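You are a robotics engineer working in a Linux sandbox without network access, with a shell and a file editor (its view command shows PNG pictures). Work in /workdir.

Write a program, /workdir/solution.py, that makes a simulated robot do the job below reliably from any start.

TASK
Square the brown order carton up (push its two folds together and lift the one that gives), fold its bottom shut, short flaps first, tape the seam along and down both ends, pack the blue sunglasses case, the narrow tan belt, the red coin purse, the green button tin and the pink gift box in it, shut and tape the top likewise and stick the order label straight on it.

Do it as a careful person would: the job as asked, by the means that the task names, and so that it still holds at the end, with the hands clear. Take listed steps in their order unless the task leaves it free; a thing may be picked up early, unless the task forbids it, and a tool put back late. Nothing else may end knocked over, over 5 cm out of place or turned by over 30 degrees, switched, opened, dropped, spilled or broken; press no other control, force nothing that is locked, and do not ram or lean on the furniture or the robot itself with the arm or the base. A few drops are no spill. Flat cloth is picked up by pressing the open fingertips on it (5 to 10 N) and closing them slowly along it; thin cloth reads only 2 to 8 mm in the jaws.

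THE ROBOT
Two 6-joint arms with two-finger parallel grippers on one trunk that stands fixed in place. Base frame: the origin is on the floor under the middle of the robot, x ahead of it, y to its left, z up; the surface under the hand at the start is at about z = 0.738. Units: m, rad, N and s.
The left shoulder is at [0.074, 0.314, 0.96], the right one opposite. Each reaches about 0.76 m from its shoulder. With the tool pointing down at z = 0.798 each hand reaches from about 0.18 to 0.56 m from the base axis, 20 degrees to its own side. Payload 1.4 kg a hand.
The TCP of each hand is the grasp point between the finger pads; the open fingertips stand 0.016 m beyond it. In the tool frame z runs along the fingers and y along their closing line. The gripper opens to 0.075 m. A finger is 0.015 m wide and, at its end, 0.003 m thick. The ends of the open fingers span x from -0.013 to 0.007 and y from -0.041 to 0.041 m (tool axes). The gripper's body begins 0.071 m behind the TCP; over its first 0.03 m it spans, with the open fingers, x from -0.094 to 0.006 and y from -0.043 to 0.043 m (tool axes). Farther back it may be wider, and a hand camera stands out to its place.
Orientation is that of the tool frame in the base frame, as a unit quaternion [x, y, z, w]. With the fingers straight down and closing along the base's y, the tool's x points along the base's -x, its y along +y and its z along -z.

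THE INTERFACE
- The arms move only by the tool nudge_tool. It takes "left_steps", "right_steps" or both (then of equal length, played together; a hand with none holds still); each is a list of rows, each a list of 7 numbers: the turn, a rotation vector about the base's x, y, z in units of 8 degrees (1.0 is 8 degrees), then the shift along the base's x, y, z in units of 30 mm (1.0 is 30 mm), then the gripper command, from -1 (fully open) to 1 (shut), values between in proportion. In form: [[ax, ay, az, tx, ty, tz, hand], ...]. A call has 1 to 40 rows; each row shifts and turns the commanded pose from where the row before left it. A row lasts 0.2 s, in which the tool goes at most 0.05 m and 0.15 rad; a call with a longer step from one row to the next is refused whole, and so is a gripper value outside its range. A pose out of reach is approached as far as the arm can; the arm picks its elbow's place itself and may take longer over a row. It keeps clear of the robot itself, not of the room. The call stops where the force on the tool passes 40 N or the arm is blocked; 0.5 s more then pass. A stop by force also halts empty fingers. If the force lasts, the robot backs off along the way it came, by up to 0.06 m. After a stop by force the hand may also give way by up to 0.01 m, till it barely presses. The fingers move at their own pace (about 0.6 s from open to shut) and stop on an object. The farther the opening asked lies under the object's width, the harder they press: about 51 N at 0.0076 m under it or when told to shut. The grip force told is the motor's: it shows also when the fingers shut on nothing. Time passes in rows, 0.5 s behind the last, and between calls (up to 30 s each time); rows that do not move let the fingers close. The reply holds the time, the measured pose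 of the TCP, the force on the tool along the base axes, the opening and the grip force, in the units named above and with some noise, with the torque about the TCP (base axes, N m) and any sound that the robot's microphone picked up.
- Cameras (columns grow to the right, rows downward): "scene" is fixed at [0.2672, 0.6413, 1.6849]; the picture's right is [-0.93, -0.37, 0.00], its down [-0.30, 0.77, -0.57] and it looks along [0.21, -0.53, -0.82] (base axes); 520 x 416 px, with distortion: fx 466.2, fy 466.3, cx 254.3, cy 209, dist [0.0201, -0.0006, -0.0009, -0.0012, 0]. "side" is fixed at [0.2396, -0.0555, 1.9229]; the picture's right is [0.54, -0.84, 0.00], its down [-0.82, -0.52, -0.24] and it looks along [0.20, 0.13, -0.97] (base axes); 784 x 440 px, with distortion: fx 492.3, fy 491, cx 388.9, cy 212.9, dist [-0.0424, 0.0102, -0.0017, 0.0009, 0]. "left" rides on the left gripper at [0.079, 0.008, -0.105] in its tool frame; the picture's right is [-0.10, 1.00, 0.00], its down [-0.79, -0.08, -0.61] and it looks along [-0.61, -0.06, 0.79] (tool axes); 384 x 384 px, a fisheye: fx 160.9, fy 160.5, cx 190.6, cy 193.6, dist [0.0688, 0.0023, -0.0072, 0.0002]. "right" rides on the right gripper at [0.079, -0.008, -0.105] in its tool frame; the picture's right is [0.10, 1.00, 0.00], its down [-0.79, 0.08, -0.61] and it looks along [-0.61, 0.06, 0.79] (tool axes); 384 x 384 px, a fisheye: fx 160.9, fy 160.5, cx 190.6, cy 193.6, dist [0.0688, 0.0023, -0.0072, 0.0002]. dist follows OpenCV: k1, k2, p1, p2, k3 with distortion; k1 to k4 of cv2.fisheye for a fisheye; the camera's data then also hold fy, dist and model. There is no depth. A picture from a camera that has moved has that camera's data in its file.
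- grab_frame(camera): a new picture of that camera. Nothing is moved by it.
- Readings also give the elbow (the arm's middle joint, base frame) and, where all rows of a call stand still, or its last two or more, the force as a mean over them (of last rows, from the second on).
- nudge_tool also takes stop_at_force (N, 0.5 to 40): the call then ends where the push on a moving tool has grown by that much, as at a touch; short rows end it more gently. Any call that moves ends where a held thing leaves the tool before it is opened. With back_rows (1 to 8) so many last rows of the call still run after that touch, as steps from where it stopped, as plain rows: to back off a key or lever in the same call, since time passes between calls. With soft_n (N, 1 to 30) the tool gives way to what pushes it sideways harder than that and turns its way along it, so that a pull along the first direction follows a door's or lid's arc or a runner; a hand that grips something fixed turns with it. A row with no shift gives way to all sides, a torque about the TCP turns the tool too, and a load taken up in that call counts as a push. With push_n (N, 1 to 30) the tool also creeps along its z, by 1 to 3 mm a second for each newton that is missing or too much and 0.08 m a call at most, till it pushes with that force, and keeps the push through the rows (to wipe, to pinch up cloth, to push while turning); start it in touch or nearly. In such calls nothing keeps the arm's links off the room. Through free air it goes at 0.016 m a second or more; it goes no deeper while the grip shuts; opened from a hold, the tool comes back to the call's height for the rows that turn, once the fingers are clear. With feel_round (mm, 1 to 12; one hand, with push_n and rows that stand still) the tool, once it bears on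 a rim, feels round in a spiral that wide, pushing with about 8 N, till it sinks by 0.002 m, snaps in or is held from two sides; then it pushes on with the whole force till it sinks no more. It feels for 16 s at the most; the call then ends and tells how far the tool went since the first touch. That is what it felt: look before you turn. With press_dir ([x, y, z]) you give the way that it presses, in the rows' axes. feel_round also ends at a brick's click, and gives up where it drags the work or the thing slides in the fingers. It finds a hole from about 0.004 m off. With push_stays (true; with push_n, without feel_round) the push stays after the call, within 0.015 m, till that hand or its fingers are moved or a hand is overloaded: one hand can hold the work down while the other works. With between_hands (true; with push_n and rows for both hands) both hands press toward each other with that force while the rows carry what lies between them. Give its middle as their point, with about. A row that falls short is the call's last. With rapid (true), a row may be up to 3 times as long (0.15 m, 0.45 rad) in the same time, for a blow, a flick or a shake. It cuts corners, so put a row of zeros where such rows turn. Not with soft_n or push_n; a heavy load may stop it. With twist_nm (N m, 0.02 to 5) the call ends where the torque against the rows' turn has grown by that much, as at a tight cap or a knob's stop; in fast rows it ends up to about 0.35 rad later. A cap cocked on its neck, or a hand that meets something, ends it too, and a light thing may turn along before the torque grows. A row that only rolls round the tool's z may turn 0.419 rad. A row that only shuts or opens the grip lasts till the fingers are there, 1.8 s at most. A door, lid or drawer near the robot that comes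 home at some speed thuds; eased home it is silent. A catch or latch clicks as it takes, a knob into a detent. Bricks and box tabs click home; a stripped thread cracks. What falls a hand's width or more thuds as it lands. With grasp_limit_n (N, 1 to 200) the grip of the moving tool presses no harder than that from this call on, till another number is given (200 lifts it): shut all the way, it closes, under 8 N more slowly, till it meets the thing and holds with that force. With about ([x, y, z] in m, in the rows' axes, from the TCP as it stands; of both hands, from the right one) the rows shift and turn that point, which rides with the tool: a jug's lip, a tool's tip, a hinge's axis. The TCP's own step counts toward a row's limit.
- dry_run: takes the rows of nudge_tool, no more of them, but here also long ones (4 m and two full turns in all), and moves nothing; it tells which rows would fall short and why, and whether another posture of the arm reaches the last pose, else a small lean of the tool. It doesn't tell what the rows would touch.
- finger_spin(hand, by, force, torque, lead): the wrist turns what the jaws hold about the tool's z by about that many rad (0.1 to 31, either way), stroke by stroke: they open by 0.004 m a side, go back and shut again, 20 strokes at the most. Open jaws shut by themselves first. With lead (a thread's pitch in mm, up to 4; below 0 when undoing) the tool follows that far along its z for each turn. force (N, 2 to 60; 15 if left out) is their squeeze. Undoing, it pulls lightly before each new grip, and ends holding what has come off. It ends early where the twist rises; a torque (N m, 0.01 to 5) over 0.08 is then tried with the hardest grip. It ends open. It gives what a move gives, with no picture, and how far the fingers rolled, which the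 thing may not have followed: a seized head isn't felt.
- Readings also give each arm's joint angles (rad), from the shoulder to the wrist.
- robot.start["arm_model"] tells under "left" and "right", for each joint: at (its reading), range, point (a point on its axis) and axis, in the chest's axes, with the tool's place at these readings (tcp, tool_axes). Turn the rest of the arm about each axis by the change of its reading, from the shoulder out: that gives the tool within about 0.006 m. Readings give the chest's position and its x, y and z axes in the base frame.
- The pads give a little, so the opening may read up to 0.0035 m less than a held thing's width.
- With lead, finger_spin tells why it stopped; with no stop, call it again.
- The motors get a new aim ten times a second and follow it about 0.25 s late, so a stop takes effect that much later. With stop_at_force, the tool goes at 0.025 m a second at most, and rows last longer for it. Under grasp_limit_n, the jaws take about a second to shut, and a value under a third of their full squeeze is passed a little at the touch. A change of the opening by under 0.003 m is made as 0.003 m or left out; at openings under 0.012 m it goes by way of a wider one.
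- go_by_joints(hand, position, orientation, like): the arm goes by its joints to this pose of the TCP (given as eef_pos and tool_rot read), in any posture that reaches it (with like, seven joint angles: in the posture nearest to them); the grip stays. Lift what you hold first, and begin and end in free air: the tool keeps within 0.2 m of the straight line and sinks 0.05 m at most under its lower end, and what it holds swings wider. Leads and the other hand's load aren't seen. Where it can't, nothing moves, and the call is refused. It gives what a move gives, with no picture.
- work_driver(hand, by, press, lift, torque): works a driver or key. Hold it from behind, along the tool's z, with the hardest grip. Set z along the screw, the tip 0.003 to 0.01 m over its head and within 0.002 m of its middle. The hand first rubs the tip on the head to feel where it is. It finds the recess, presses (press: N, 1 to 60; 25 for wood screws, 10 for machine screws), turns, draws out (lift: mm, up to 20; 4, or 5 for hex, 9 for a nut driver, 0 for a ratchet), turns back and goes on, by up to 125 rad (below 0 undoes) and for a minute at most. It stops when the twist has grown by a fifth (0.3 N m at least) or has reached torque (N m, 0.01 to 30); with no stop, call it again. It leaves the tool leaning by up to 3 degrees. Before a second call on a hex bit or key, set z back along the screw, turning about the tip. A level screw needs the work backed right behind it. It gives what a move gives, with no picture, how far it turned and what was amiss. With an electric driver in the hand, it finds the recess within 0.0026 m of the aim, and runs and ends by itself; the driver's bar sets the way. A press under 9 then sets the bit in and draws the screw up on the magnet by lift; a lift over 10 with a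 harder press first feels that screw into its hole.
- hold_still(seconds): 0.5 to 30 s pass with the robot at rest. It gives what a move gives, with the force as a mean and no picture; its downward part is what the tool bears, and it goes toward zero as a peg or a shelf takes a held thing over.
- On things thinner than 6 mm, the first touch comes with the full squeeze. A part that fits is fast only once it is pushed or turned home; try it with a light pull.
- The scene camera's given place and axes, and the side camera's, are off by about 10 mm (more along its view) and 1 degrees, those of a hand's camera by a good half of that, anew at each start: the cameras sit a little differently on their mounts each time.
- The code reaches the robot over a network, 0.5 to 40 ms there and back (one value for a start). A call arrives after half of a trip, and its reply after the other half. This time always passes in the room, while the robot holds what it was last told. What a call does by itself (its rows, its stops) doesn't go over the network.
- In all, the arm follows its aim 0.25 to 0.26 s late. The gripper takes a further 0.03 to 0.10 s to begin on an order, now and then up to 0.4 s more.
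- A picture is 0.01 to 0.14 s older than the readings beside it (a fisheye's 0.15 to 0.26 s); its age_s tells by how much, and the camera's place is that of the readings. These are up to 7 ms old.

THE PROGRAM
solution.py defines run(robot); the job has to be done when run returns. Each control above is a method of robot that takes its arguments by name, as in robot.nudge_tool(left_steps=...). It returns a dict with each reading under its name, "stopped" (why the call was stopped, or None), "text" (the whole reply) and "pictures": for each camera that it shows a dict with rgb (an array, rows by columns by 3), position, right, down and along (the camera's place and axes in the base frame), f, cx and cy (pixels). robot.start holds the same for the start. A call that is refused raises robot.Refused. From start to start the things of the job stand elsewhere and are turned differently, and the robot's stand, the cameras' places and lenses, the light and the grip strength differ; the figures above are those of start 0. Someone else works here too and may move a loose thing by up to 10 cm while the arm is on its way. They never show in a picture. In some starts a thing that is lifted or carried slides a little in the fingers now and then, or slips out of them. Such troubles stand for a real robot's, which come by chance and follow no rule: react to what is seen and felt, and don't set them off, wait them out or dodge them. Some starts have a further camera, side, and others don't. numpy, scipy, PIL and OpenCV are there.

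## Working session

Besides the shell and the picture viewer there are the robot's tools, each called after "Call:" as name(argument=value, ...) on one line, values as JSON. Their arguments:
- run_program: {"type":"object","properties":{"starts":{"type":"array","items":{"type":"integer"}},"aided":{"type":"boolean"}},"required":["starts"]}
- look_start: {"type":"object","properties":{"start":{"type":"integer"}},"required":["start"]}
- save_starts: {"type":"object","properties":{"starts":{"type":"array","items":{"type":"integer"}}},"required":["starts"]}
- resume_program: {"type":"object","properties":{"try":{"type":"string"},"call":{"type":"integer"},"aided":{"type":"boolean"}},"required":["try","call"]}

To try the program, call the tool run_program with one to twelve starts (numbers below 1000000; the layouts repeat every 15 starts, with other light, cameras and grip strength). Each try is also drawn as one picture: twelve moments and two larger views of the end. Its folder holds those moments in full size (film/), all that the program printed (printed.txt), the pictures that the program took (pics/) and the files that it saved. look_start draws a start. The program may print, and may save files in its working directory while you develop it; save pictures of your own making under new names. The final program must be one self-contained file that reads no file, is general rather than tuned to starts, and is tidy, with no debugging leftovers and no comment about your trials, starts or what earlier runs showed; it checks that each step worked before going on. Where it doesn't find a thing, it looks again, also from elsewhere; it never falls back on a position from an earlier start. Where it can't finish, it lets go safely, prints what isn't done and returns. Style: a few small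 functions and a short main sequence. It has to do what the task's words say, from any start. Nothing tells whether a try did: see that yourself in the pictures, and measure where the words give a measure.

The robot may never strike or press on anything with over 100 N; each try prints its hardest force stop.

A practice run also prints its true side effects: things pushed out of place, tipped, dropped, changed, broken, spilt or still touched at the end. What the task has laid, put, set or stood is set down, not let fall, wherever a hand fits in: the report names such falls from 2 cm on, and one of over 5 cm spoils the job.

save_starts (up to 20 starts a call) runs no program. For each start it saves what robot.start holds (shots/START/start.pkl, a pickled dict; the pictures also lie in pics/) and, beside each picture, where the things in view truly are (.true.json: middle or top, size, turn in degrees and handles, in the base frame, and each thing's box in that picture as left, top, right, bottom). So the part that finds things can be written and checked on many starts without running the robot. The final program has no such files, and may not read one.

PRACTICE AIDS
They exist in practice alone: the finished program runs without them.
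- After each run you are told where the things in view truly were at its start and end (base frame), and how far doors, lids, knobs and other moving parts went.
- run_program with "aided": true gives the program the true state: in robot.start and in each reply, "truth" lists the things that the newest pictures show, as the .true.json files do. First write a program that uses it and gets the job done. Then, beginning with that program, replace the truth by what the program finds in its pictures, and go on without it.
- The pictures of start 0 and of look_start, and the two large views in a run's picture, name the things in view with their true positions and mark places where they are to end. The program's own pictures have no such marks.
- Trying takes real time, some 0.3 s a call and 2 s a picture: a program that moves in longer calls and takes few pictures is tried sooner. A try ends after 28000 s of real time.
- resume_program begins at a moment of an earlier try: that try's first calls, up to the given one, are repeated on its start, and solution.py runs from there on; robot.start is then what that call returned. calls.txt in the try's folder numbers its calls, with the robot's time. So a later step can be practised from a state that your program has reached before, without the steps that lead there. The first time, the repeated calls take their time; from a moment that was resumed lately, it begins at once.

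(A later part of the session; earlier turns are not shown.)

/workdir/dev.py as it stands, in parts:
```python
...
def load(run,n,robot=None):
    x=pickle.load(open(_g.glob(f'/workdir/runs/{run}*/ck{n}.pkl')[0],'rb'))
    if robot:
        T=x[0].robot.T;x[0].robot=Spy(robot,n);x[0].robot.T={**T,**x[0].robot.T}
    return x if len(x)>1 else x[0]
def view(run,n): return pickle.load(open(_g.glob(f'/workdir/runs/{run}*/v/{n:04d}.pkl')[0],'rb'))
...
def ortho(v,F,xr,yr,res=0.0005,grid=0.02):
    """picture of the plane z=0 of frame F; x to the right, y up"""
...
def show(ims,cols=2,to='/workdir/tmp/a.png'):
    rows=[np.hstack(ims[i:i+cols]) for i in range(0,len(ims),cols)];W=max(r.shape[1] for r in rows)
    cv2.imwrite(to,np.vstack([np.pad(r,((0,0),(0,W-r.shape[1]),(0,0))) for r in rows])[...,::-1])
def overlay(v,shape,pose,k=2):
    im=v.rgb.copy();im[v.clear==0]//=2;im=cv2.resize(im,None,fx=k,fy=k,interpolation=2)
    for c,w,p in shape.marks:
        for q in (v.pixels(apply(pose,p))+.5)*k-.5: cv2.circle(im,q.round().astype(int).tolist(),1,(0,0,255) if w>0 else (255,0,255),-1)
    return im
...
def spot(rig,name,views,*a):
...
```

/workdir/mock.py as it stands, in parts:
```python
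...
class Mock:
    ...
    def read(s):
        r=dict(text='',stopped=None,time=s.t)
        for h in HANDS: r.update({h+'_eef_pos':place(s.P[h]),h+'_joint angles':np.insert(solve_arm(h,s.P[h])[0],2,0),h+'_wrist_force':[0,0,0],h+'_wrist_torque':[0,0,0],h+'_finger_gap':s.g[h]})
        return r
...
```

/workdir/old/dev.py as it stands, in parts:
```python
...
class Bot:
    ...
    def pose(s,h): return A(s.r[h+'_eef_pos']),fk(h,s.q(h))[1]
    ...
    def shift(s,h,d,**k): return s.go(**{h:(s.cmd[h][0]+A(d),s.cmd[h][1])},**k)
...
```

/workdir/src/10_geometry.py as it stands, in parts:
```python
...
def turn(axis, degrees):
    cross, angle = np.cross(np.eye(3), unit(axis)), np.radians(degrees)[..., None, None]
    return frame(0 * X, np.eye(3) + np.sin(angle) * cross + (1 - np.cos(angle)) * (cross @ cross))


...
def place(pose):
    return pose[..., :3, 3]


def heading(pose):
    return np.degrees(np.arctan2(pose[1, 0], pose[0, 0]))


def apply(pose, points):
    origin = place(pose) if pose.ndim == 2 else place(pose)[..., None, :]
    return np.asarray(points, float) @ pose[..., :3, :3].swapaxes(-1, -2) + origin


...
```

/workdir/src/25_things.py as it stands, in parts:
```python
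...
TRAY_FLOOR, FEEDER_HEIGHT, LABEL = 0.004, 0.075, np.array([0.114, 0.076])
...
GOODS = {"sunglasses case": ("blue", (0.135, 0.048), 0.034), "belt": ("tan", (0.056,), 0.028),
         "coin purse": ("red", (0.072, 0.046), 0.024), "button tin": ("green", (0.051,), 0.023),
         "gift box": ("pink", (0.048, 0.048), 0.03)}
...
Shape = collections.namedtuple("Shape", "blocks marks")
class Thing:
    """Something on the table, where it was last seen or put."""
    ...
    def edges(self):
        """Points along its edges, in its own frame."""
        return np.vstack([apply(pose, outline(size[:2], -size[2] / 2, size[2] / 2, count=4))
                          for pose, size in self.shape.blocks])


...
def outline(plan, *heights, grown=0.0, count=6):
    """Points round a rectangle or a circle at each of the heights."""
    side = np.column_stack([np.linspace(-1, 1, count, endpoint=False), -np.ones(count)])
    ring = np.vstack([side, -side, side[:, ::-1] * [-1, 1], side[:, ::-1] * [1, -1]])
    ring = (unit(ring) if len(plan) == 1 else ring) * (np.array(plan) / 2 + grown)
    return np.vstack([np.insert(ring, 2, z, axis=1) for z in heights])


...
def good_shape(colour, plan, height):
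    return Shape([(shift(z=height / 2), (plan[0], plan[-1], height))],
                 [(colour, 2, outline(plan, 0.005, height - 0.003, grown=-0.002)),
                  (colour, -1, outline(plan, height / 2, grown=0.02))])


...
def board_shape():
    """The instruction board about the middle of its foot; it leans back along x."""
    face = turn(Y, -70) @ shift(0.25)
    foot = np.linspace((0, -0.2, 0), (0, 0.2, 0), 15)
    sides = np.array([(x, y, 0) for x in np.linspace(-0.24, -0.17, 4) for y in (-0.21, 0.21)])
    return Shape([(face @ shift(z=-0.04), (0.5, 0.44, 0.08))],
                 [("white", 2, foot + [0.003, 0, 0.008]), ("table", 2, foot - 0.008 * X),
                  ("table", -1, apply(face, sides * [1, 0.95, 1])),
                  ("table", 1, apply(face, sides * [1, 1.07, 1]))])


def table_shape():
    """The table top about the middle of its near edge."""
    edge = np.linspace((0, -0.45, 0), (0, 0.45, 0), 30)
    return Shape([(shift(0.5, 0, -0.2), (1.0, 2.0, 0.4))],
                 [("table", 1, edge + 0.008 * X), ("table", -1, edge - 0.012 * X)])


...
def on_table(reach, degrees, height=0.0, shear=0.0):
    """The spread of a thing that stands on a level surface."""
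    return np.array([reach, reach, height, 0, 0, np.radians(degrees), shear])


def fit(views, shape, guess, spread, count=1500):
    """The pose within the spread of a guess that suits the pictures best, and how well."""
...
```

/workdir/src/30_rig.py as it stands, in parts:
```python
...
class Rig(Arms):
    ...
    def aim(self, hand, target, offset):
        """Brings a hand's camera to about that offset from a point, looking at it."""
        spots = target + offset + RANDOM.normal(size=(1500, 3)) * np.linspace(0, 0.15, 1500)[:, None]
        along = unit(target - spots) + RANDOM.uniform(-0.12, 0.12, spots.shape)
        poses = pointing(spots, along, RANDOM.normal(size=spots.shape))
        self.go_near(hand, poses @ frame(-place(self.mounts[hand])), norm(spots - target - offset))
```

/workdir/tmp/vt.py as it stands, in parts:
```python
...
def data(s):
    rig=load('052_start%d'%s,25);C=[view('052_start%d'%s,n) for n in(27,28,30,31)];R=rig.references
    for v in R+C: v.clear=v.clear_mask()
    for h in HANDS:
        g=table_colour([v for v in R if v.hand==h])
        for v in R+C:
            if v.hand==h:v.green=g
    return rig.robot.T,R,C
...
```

Call:
run_program(starts=[30,31,32,26], aided=true)

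```text
start 30: the program ran to its end; ended at 76 s after 56 calls; force stops 0; side effects: none; picture: runs/055_start30/film.png
truly, at the start (base frame, m): brown order carton middle [0.472, 0.035, 0.733], turned -72.0 degrees; blue sunglasses case middle [0.592, 0.384, 0.753], turned -170.0 degrees; brown order carton inside top [0.43, 0.021, 0.82], turned -72.0 degrees; narrow tan belt middle [0.651, 0.309, 0.75], turned -173.0 degrees; red coin purse middle [0.542, 0.465, 0.748], turned -168.0 degrees; green button tin middle [0.552, 0.297, 0.747], turned -153.0 degrees; pink gift box middle [0.637, 0.476, 0.751], turned -179.0 degrees; order label middle [0.49, -0.502, 0.807], turned -101.0 degrees; label feeder middle [0.516, -0.507, 0.769], turned -101.0 degrees; red tape gun middle [0.503, -0.347, 0.761], turned -3.0 degrees; brown order carton back bottom flap middle [0.437, -0.156, 0.743], turned to 0.0 degrees (shut 90.0, open 0.0); cream picking tray middle [0.592, 0.387, 0.738], turned -173.0 degrees; brown order carton back wall middle [0.526, -0.126, 0.743], turned to 178.0 degrees (shut 90.0, open 0.0)
truly, at the end (base frame, m): brown order carton middle [0.472, 0.035, 0.733], turned -72.0 degrees; blue sunglasses case middle [0.592, 0.384, 0.753], turned -170.0 degrees; brown order carton inside top [0.43, 0.021, 0.82], turned -72.0 degrees; narrow tan belt middle [0.651, 0.309, 0.75], turned -173.0 degrees; red coin purse middle [0.542, 0.465, 0.748], turned -168.0 degrees; green button tin middle [0.552, 0.297, 0.747], turned -153.0 degrees; pink gift box middle [0.637, 0.476, 0.751], turned -179.0 degrees; order label middle [0.49, -0.502, 0.807], turned -101.0 degrees; label feeder middle [0.516, -0.507, 0.769], turned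 -101.0 degrees; red tape gun middle [0.503, -0.347, 0.761], turned -3.0 degrees; cream picking tray middle [0.592, 0.387, 0.738], turned -173.0 degrees
truly, parts that move: brown order carton back bottom flap turns from 90 (shut) to 0 (open) degrees: 0 at the start, 0 to 0 on the way, 0 at the end; brown order carton back wall turns from 90 (shut) to 0 (open) degrees: 178 at the start, 178 to 178 on the way, 178 at the end; brown order carton right bottom flap turns from 90 (shut) to 0 (open) degrees: -0 at the start, -0 to -0 on the way, -0 at the end; brown order carton left top flap turns from 90 (shut) to 0 (open) degrees: 0 at the start, 0 to 0 on the way, 0 at the end; brown order carton left wall turns from 90 (shut) to 0 (open) degrees: 2 at the start, 2 to 2 on the way, 2 at the end; brown order carton back top flap turns from 90 (shut) to 0 (open) degrees: 0 at the start, 0 to 0 on the way, 0 at the end; brown order carton left bottom flap turns from 90 (shut) to 0 (open) degrees: 0 at the start, 0 to 0 on the way, 0 at the end; brown order carton front bottom flap turns from 90 (shut) to 0 (open) degrees: 0 at the start, 0 to 0 on the way, 0 at the end
  see 32 table 0.70  [0.325 0.   ] -2  moved 75 
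  see 32 board 0.88  [0.77  0.103] -4  moved 104 
  gauge [6 4 3] [ 0.  0. -1.] [-1. -4.  1. -2.  1.  1.]
CK 32 t=29
CK 56 t=76

start 31: the program ran to its end; ended at 72 s after 56 calls; force stops 0; side effects: none; picture: runs/055_start31/film.png
truly, at the start (base frame, m): brown order carton middle [0.457, -0.01, 0.75], turned -122.0 degrees; blue sunglasses case middle [0.58, 0.314, 0.769], turned 55.0 degrees; brown order carton inside top [0.42, 0.014, 0.837], turned -122.0 degrees; narrow tan belt middle [0.485, 0.326, 0.766], turned 52.0 degrees; red coin purse middle [0.672, 0.293, 0.764], turned 57.0 degrees; green button tin middle [0.547, 0.404, 0.764], turned 72.0 degrees; pink gift box middle [0.614, 0.218, 0.767], turned 46.0 degrees; order label middle [0.454, -0.646, 0.823], turned -74.0 degrees; red tape gun middle [0.382, -0.452, 0.777], turned -12.0 degrees; brown order carton right top flap middle [0.425, -0.231, 0.753], turned to -0.0 degrees (shut 90.0, open 0.0); brown order carton right wall middle [0.349, -0.184, 0.753], turned to 2.0 degrees (shut 90.0, open 0.0); label feeder middle [0.479, -0.639, 0.786], turned -74.0 degrees; brown order carton back top flap middle [0.447, -0.203, 0.76], turned to 0.0 degrees (shut 90.0, open 0.0); brown order carton back wall middle [0.368, -0.154, 0.76], turned to 178.0 degrees (shut 90.0, open 0.0); brown order carton right bottom flap middle [0.273, -0.136, 0.753], turned to -0.0 degrees (shut 90.0, open 0.0); brown order carton back bottom flap middle [0.288, -0.104, 0.76], turned to 0.0 degrees (shut 90.0, open 0.0)
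truly, at the end (base frame, m): brown order carton middle [0.457, -0.01, 0.75], turned -122.0 degrees; blue sunglasses case middle [0.58, 0.314, 0.769], turned 55.0 degrees; brown order carton inside top [0.42, 0.014, 0.837], turned -122.0 degrees; narrow tan belt middle [0.485, 0.326, 0.766], turned 52.0 degrees; red coin purse middle [0.672, 0.293, 0.764], turned 57.0 degrees; green button tin middle [0.547, 0.404, 0.764], turned 72.0 degrees; pink gift box middle [0.614, 0.218, 0.767], turned 46.0 degrees; order label middle [0.454, -0.646, 0.823], turned -74.0 degrees; red tape gun middle [0.382, -0.452, 0.777], turned -12.0 degrees; label feeder middle [0.479, -0.639, 0.786], turned -74.0 degrees; brown order carton right top flap middle [0.425, -0.231, 0.753], turned to -0.0 degrees (shut 90.0, open 0.0); cream picking tray middle [0.583, 0.313, 0.754], turned 52.0 degrees
truly, parts that move: brown order carton right top flap turns from 90 (shut) to 0 (open) degrees: -0 at the start, -0 to -0 on the way, -0 at the end; brown order carton right wall turns from 90 (shut) to 0 (open) degrees: 2 at the start, 2 to 2 on the way, 2 at the end; brown order carton back top flap turns from 90 (shut) to 0 (open) degrees: 0 at the start, 0 to 0 on the way, 0 at the end; brown order carton back wall turns from 90 (shut) to 0 (open) degrees: 178 at the start, 178 to 178 on the way, 178 at the end; brown order carton right bottom flap turns from 90 (shut) to 0 (open) degrees: -0 at the start, -0 to -0 on the way, -0 at the end; brown order carton back bottom flap turns from 90 (shut) to 0 (open) degrees: 0 at the start, 0 to 0 on the way, 0 at the end; brown order carton left bottom flap turns from 90 (shut) to 0 (open) degrees: 0 at the start, 0 to 0 on the way, 0 at the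 end; brown order carton front bottom flap turns from 90 (shut) to 0 (open) degrees: 0 at the start, 0 to 0 on the way, 0 at the end
  see 32 table 0.59  [0.236 0.   ] -7  moved 14 
  see 32 board 0.60  [0.738 0.193] -34  moved 193 
  gauge [-2 -3 -3] [ 0.   0.  -0.3] [ 6. -3. -0. -7.  3.  1.]
CK 32 t=29
CK 56 t=72

start 32: the program ran to its end; ended at 74 s after 56 calls; force stops 0; side effects: none; picture: runs/055_start32/film.png
truly, at the start (base frame, m): brown order carton middle [0.393, 0.117, 0.743], turned -79.0 degrees; blue sunglasses case middle [0.454, 0.428, 0.762], turned 132.0 degrees; brown order carton inside top [0.349, 0.109, 0.829], turned -79.0 degrees; narrow tan belt middle [0.422, 0.337, 0.759], turned 129.0 degrees; red coin purse middle [0.495, 0.513, 0.757], turned 134.0 degrees; green button tin middle [0.359, 0.415, 0.756], turned 149.0 degrees; pink gift box middle [0.555, 0.439, 0.76], turned 123.0 degrees; order label middle [0.429, -0.47, 0.816], turned -97.0 degrees; brown order carton back bottom flap middle [0.332, -0.067, 0.752], turned to 0.0 degrees (shut 90.0, open 0.0); brown order carton front bottom flap middle [0.301, 0.099, 0.743], turned to 0.0 degrees (shut 90.0, open 0.0); brown order carton left bottom flap middle [0.298, 0.135, 0.749], turned to 0.0 degrees (shut 90.0, open 0.0); brown order carton back wall middle [0.425, -0.05, 0.752], turned to 178.0 degrees (shut 90.0, open 0.0); brown order carton left wall middle [0.387, 0.151, 0.749], turned to 2.0 degrees (shut 90.0, open 0.0); brown order carton back top flap middle [0.517, -0.033, 0.752], turned to 0.0 degrees (shut 90.0, open 0.0); brown order carton front top flap middle [0.486, 0.134, 0.743], turned to 0.0 degrees (shut 90.0, open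 0.0); brown order carton left top flap middle [0.475, 0.168, 0.749], turned to 0.0 degrees (shut 90.0, open 0.0)
truly, at the end (base frame, m): brown order carton middle [0.393, 0.117, 0.743], turned -79.0 degrees; blue sunglasses case middle [0.454, 0.428, 0.762], turned 132.0 degrees; brown order carton inside top [0.349, 0.109, 0.829], turned -79.0 degrees; narrow tan belt middle [0.422, 0.337, 0.759], turned 129.0 degrees; red coin purse middle [0.495, 0.513, 0.757], turned 134.0 degrees; green button tin middle [0.359, 0.415, 0.756], turned 149.0 degrees; pink gift box middle [0.555, 0.439, 0.76], turned 123.0 degrees; order label middle [0.429, -0.47, 0.816], turned -97.0 degrees; red tape gun middle [0.41, -0.322, 0.77], turned -3.0 degrees; label feeder middle [0.455, -0.474, 0.778], turned -97.0 degrees; cream picking tray middle [0.456, 0.43, 0.747], turned 129.0 degrees; brown order carton right bottom flap middle [0.343, -0.101, 0.746], turned to -0.0 degrees (shut 90.0, open 0.0); brown order carton left wall middle [0.387, 0.151, 0.749], turned to 2.0 degrees (shut 90.0, open 0.0); brown order carton left bottom flap middle [0.298, 0.135, 0.749], turned to 0.0 degrees (shut 90.0, open 0.0); brown order carton back bottom flap middle [0.332, -0.067, 0.752], turned to 0.0 degrees (shut 90.0, open 0.0)
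truly, parts that move: brown order carton back bottom flap turns from 90 (shut) to 0 (open) degrees: 0 at the start, 0 to 0 on the way, 0 at the end; brown order carton front bottom flap turns from 90 (shut) to 0 (open) degrees: 0 at the start, 0 to 0 on the way, 0 at the end; brown order carton left bottom flap turns from 90 (shut) to 0 (open) degrees: 0 at the start, 0 to 0 on the way, 0 at the end; brown order carton back wall turns from 90 (shut) to 0 (open) degrees: 178 at the start, 178 to 178 on the way, 178 at the end; brown order carton left wall turns from 90 (shut) to 0 (open) degrees: 2 at the start, 2 to 2 on the way, 2 at the end; brown order carton back top flap turns from 90 (shut) to 0 (open) degrees: 0 at the start, 0 to 0 on the way, 0 at the end; brown order carton front top flap turns from 90 (shut) to 0 (open) degrees: 0 at the start, 0 to 0 on the way, 0 at the end; brown order carton left top flap turns from 90 (shut) to 0 (open) degrees: 0 at the start, 0 to 0 on the way, 0 at the end
  see 32 table 0.63  [0.214 0.   ] -2  moved 36 
  see 32 board 0.85  [ 0.657 -0.061] -1  moved 111 
  gauge [-8 -2  0] [ 0.   0.  -0.8] [ 4. -3. -1. -3.  1.  2.]
CK 32 t=31
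CK 56 t=74

start 26: the program ran to its end; ended at 77 s after 56 calls; force stops 0; side effects: none; picture: runs/055_start26/film.png
truly, at the start (base frame, m): brown order carton middle [0.486, 0.133, 0.735], turned -70.0 degrees; blue sunglasses case middle [0.595, 0.466, 0.754], turned -68.0 degrees; brown order carton inside top [0.444, 0.117, 0.822], turned -70.0 degrees; narrow tan belt middle [0.657, 0.54, 0.751], turned -71.0 degrees; red coin purse middle [0.527, 0.401, 0.749], turned -66.0 degrees; green button tin middle [0.689, 0.446, 0.749], turned -51.0 degrees; pink gift box middle [0.496, 0.491, 0.752], turned -77.0 degrees; order label middle [0.613, -0.443, 0.808], turned -55.0 degrees; brown order carton front bottom flap middle [0.398, 0.101, 0.735], turned to 0.0 degrees (shut 90.0, open 0.0); brown order carton left bottom flap middle [0.39, 0.135, 0.742], turned to 0.0 degrees (shut 90.0, open 0.0); brown order carton back bottom flap middle [0.457, -0.059, 0.745], turned to 0.0 degrees (shut 90.0, open 0.0); brown order carton left wall middle [0.474, 0.166, 0.742], turned to 2.0 degrees (shut 90.0, open 0.0); brown order carton back wall middle [0.545, -0.027, 0.745], turned to 178.0 degrees (shut 90.0, open 0.0); brown order carton left top flap middle [0.559, 0.197, 0.742], turned to 0.0 degrees (shut 90.0, open 0.0); brown order carton front top flap middle [0.574, 0.165, 0.735], turned to 0.0 degrees (shut 90.0, open 0.0); cream picking tray middle [0.592, 0.465, 0.739], turned -71.0 degrees
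truly, at the end (base frame, m): brown order carton middle [0.486, 0.133, 0.735], turned -70.0 degrees; blue sunglasses case middle [0.595, 0.466, 0.754], turned -68.0 degrees; brown order carton inside top [0.444, 0.117, 0.822], turned -70.0 degrees; narrow tan belt middle [0.657, 0.54, 0.751], turned -71.0 degrees; red coin purse middle [0.527, 0.401, 0.749], turned -66.0 degrees; green button tin middle [0.689, 0.446, 0.749], turned -51.0 degrees; pink gift box middle [0.496, 0.491, 0.752], turned -77.0 degrees; order label middle [0.613, -0.443, 0.808], turned -55.0 degrees; cream picking tray middle [0.592, 0.465, 0.739], turned -71.0 degrees; label feeder middle [0.635, -0.428, 0.771], turned -55.0 degrees; brown order carton left bottom flap middle [0.39, 0.135, 0.742], turned to 0.0 degrees (shut 90.0, open 0.0); brown order carton left wall middle [0.474, 0.166, 0.742], turned to 2.0 degrees (shut 90.0, open 0.0)
truly, parts that move: brown order carton front bottom flap turns from 90 (shut) to 0 (open) degrees: 0 at the start, 0 to 0 on the way, 0 at the end; brown order carton left bottom flap turns from 90 (shut) to 0 (open) degrees: 0 at the start, 0 to 0 on the way, 0 at the end; brown order carton back bottom flap turns from 90 (shut) to 0 (open) degrees: 0 at the start, 0 to 0 on the way, 0 at the end; brown order carton left wall turns from 90 (shut) to 0 (open) degrees: 2 at the start, 2 to 2 on the way, 2 at the end; brown order carton back wall turns from 90 (shut) to 0 (open) degrees: 178 at the start, 178 to 178 on the way, 178 at the end; brown order carton left top flap turns from 90 (shut) to 0 (open) degrees: 0 at the start, 0 to 0 on the way, 0 at the end; brown order carton front top flap turns from 90 (shut) to 0 (open) degrees: 0 at the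 start, 0 to 0 on the way, 0 at the end; brown order carton right bottom flap turns from 90 (shut) to 0 (open) degrees: -0 at the start, -0 to -0 on the way, -0 at the end
  see 32 table 0.61  [0.339 0.   ] -0  moved 89 
  see 32 board 0.80  [0.791 0.052] -13  moved 66 
  gauge [-10  -3   0] [0.  0.  0.5] [-7. -3. -5.  2.]
CK 32 t=30
CK 56 t=77
```

```bash
cd /workdir; cat > tmp/t.py <<'E'
from dev import *
ims=[]
for s in(31,32):
    rig,V=load('055_start%d'%s,32);b=rig.things['board']
    for i in(2,13): ims.append(overlay(V[i],Shape([],b.shape.marks+[('',1,b.edges())]),b.pose,1))
for n in(35,38,41,44,47,50,53):
    v=view('055_start31',n);k='tray' if n<44 else 'tape gun' if n<50 else 'label';ims.append(overlay(v,v.things[k].shape,v.things[k].pose,1))
show(ims,4)
for s in(30,31,32,26):
    rig,V=load('055_start%d'%s,32);C=[view('055_start%d'%s,n) for n in(35,38,41,44,47,50,53)]
    spot(rig,'tape gun',C[3:5],on_table(.11,25),.3);spot(rig,'label',C[5:],on_table(.11,25),.3)
    for k,g in GOODS.items():
        rig.things[k]=Thing(good_shape(*g),rig.things['tray'].pose@shift(z=TRAY_FLOOR));spot(rig,k,C[:3],on_table(.14,90),.2,3000)
E
./py tmp/t.py
```

```text
  see 32 tape gun 0.81  [ 0.498 -0.35 ] -4  moved 6 err [-5  3  0] [ 0.   0.  -0.2]
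  see 32 label 0.71  [ 0.489 -0.506] -11  moved 3 err [2 1 0] [0.  0.  0.6]
  see 32 sunglasses case 0.56  [0.612 0.373] 6  moved 9 err [ 7 -4  0] [ 0.   0.  -2.8]
  see 32 belt 0.84  [0.663 0.3  ] -32  moved 97 err [0 0 0] [0.  0.  0.6]
  see 32 coin purse 0.72  [0.556 0.459] 10  moved 94 err [0 0 0] [ 0.   0.  -0.6]
  see 32 button tin 0.71  [0.562 0.291] 44  moved 97 err [-1  0  0] [0.  0.  0.8]
  see 32 gift box 0.49  [0.653 0.475] -91  moved 107 err [1 7 0] [ 0.   0.  -1.4]
  see 32 tape gun 0.86  [ 0.372 -0.454] -13  moved 1 err [-7  3  0] [ 0.   0.  -0.5]
  see 32 label 0.78  [ 0.45  -0.648] 16  moved 3 err [1 3 0] [ 0.   0.  -0.1]
  see 32 sunglasses case 0.54  [0.587 0.312] 54  moved 9 err [7 4 0] [ 0.   0.  -0.9]
  see 32 belt 0.87  [0.484 0.321] 115  moved 97 err [-1  0  0] [0.  0.  0.1]
  see 32 coin purse 0.64  [0.674 0.287] 54  moved 96 err [2 0 0] [ 0.   0.  -2.8]
  see 32 button tin 0.60  [0.549 0.396] 96  moved 95 err [ 2 -2 -1] [0.  0.  0.6]
  see 32 gift box 0.44  [0.613 0.212] -42  moved 100 err [-1  0  0] [0.  0.  1.8]
  see 32 tape gun 0.85  [ 0.393 -0.329] -5  moved 2 err [-4  1  0] [ 0.   0.  -1.1]
  see 32 label 0.78  [ 0.417 -0.476] -8  moved 2 err [3 2 0] [ 0.   0.  -0.3]
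  see 32 sunglasses case 0.53  [0.451 0.433] -54  moved 14 err [-1 14  0] [ 0.   0.  -5.4]
  see 32 belt 0.79  [0.419 0.328] -54  moved 97 err [ 0 -1  0] [0.  0.  0.7]
  see 32 coin purse 0.60  [0.499 0.504] -47  moved 97 err [4 0 0] [0.  0.  0.3]
  see 32 button tin 0.69  [0.358 0.407] -34  moved 96 err [ 1 -1  0] [0.  0.  0.6]
  see 32 gift box 0.37  [0.556 0.43 ] -49  moved 103 err [2 1 0] [0.  0.  8.4]
  see 32 tape gun 0.88  [ 0.538 -0.239] -1  moved 5 err [5 0 0] [ 0.   0.  -0.3]
  see 32 label 0.65  [ 0.619 -0.438] 35  moved 5 err [12  2  0] [ 0.   0.  -0.7]
  see 32 sunglasses case 0.59  [0.594 0.464] -67  moved 11 err [14 -5  0] [0.  0.  0.3]
  see 32 belt 0.79  [0.646 0.544] -8  moved 100 err [5 0 0] [ 0.   0.  -0.8]
  see 32 coin purse 0.73  [0.519 0.402] -64  moved 90 err [ 7 -2  0] [0.  0.  1.7]
  see 32 button tin 0.64  [0.678 0.448] -127  moved 98 err [ 4 -1 -1] [ 0.   0.  -0.5]
  see 32 gift box 0.65  [0.487 0.492] -77  moved 99 err [ 6 -1  0] [ 0.   0.  -0.2]
```

View /workdir/tmp/a.png

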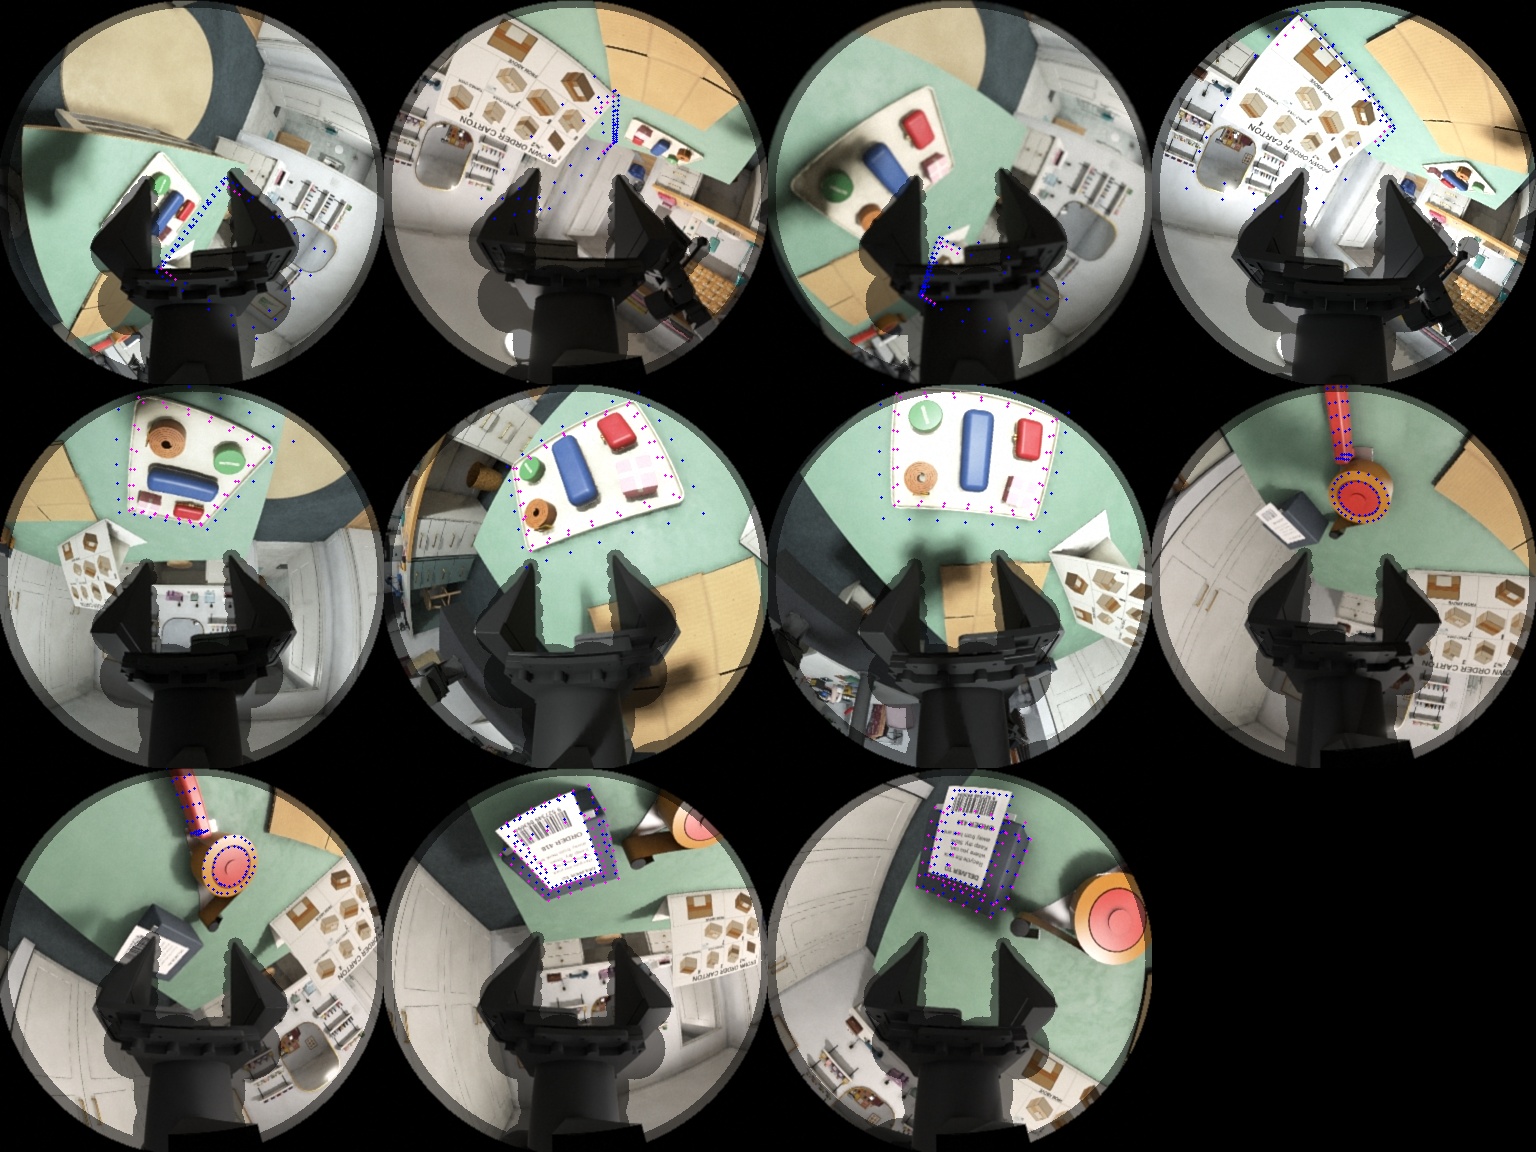

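```bash
cd /workdir; python3 - <<'E'
p='src/25_things.py';s=open(p).read()
a=s.index("    face = turn(Y, -70)");b=s.index("def table_shape")
s=s[:a]+'''    face, plan = turn(Y, -70) @ shift(0.21), (0.42, 0.42)
    foot = np.linspace((0, -0.2, 0), (0, 0.2, 0), 15)
    beside = outline(plan, 0, grown=0.012, count=14)
    return Shape([(face @ shift(z=-0.04), (0.44, 0.44, 0.08))],
                 [("white", 1, foot + [0.003, 0, 0.008]), ("table", 1, foot - 0.008 * X),
                  ("white", 1, apply(face, outline(plan, 0, grown=-0.006))),
                  ("table", -3, apply(face, outline(plan, 0, grown=-0.03))),
                  ("table", 1, apply(face, beside[abs(beside[:, 0] + 0.14) < 0.06]))])


'''+s[b:]
s=s.replace('''    return Shape([(shift(z=height / 2), (plan[0], plan[-1], height))],
                 [(colour, 2, outline(plan, 0.005, height - 0.003, grown=-0.002)),''','''    sides = np.delete(outline(plan, 0.25 * height, 0.8 * height, grown=-0.0025), np.s_[::6], 0)
    return Shape([(shift(z=height / 2), (plan[0], plan[-1], height))],
                 [(colour, 2, sides),''')
open(p,'w').write(s)
p='src/30_rig.py';s=open(p).read()
s=s.replace("RANDOM.normal(size=spots.shape))\n","RANDOM.normal(size=spots.shape)) @ turn(Y, 12)\n")
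open(p,'w').write(s)
E
cat > tmp/t.py <<'E'
from vt import *
if sys.argv[1]=='0':
  for s in S:
    T,R,C=data(s);z=T['cream picking tray']['foot_top_z'][0];p,a=fit(R,board_shape(),shift(.75,0,z),on_table(.25,45),4000);print(s,place(p)[:2],round(heading(p)),a.round(2),end='; ')
  sys.exit()
ims=[]
for s in(30,31,32,26):
    rig,V=load('055_start%d'%s,32);C=[view('055_start%d'%s,n) for n in(35,38,41,44,47,50,53)]
    spot(rig,'tape gun',C[3:5],on_table(.11,25),.3)
    if s in(30,32): ims+=[ortho(v,rig.things['tape gun'].pose@shift(z=.026),(-.02,.17),(-.08,.08),.0005,.01) for v in C[3:5]]+[ortho(C[3],rig.things['tape gun'].pose@shift(z=.012),(-.18,.01),(-.08,.08),.0005,.01)]
    for k in('sunglasses case','coin purse','gift box'):
        rig.things[k]=Thing(good_shape(*GOODS[k]),rig.things['tray'].pose@shift(z=TRAY_FLOOR));spot(rig,k,C[:3],on_table(.14,90),.2,3000)
show(ims,3)
E
./py tmp/t.py 0 > tmp/o0 2>&1 & ./py tmp/t.py 1 > tmp/o1 2>&1; wait; cat tmp/o0 tmp/o1 | sed 's/moved.*err//'
```

```text
Traceback (most recent call last):
  File "/workdir/tmp/t.py", line 4, in <module>
    T,R,C=data(s);z=T['cream picking tray']['foot_top_z'][0];p,a=fit(R,board_shape(),shift(.75,0,z),on_table(.25,45),4000);print(s,place(p)[:2],round(heading(p)),a.round(2),end='; ')
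          ~~~~^^^
  File "/workdir/tmp/vt.py", line 6, in data
    for v in R+C: v.clear=v.clear_mask()
                          ^^^^^^^^^^^^
AttributeError: 'View' object has no attribute 'clear_mask'
  see 32 tape gun 0.81  [ 0.498 -0.35 ] -4   [-5  3  0] [ 0.   0.  -0.2]
  see 32 sunglasses case 0.69  [0.609 0.379] 9   [3 2 0] [0.  0.  0.1]
  see 32 coin purse 0.85  [0.555 0.459] 11   [-1  0  0] [ 0.   0.  -0.2]
  see 32 gift box 0.56  [0.652 0.469] -10   [0 1 0] [  0.   0. -10.]
  see 32 tape gun 0.86  [ 0.372 -0.454] -13   [-6  3  0] [ 0.   0.  -0.5]
  see 32 sunglasses case 0.66  [0.584 0.312] 53   [4 4 0] [ 0.   0.  -1.7]
  see 32 coin purse 0.77  [0.672 0.285] 56   [ 0 -2  0] [ 0.   0.  -0.9]
  see 32 gift box 0.51  [0.614 0.213] 46   [1 1 0] [0.  0.  0.1]
  see 32 tape gun 0.85  [ 0.393 -0.329] -5   [-4  1  0] [ 0.   0.  -1.2]
  see 32 sunglasses case 0.61  [0.462 0.412] -48   [10 -8  0] [0.  0.  1.1]
  see 32 coin purse 0.75  [0.497 0.503] -48   [2 0 0] [ 0.  0. -1.]
  see 32 gift box 0.46  [0.555 0.429] -52   [1 0 0] [0.  0.  5.6]
  see 32 tape gun 0.88  [ 0.539 -0.238] -1   [6 0 0] [ 0.   0.  -0.2]
  see 32 sunglasses case 0.69  [0.591 0.466] -68   [11 -3  0] [ 0.   0.  -0.1]
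  see 32 coin purse 0.90  [0.519 0.403] -66   [ 6 -1  0] [ 0.   0.  -0.4]
  see 32 gift box 0.65  [0.488 0.492] -169   [ 7 -1  0] [ 0.   0.  -2.3]
```

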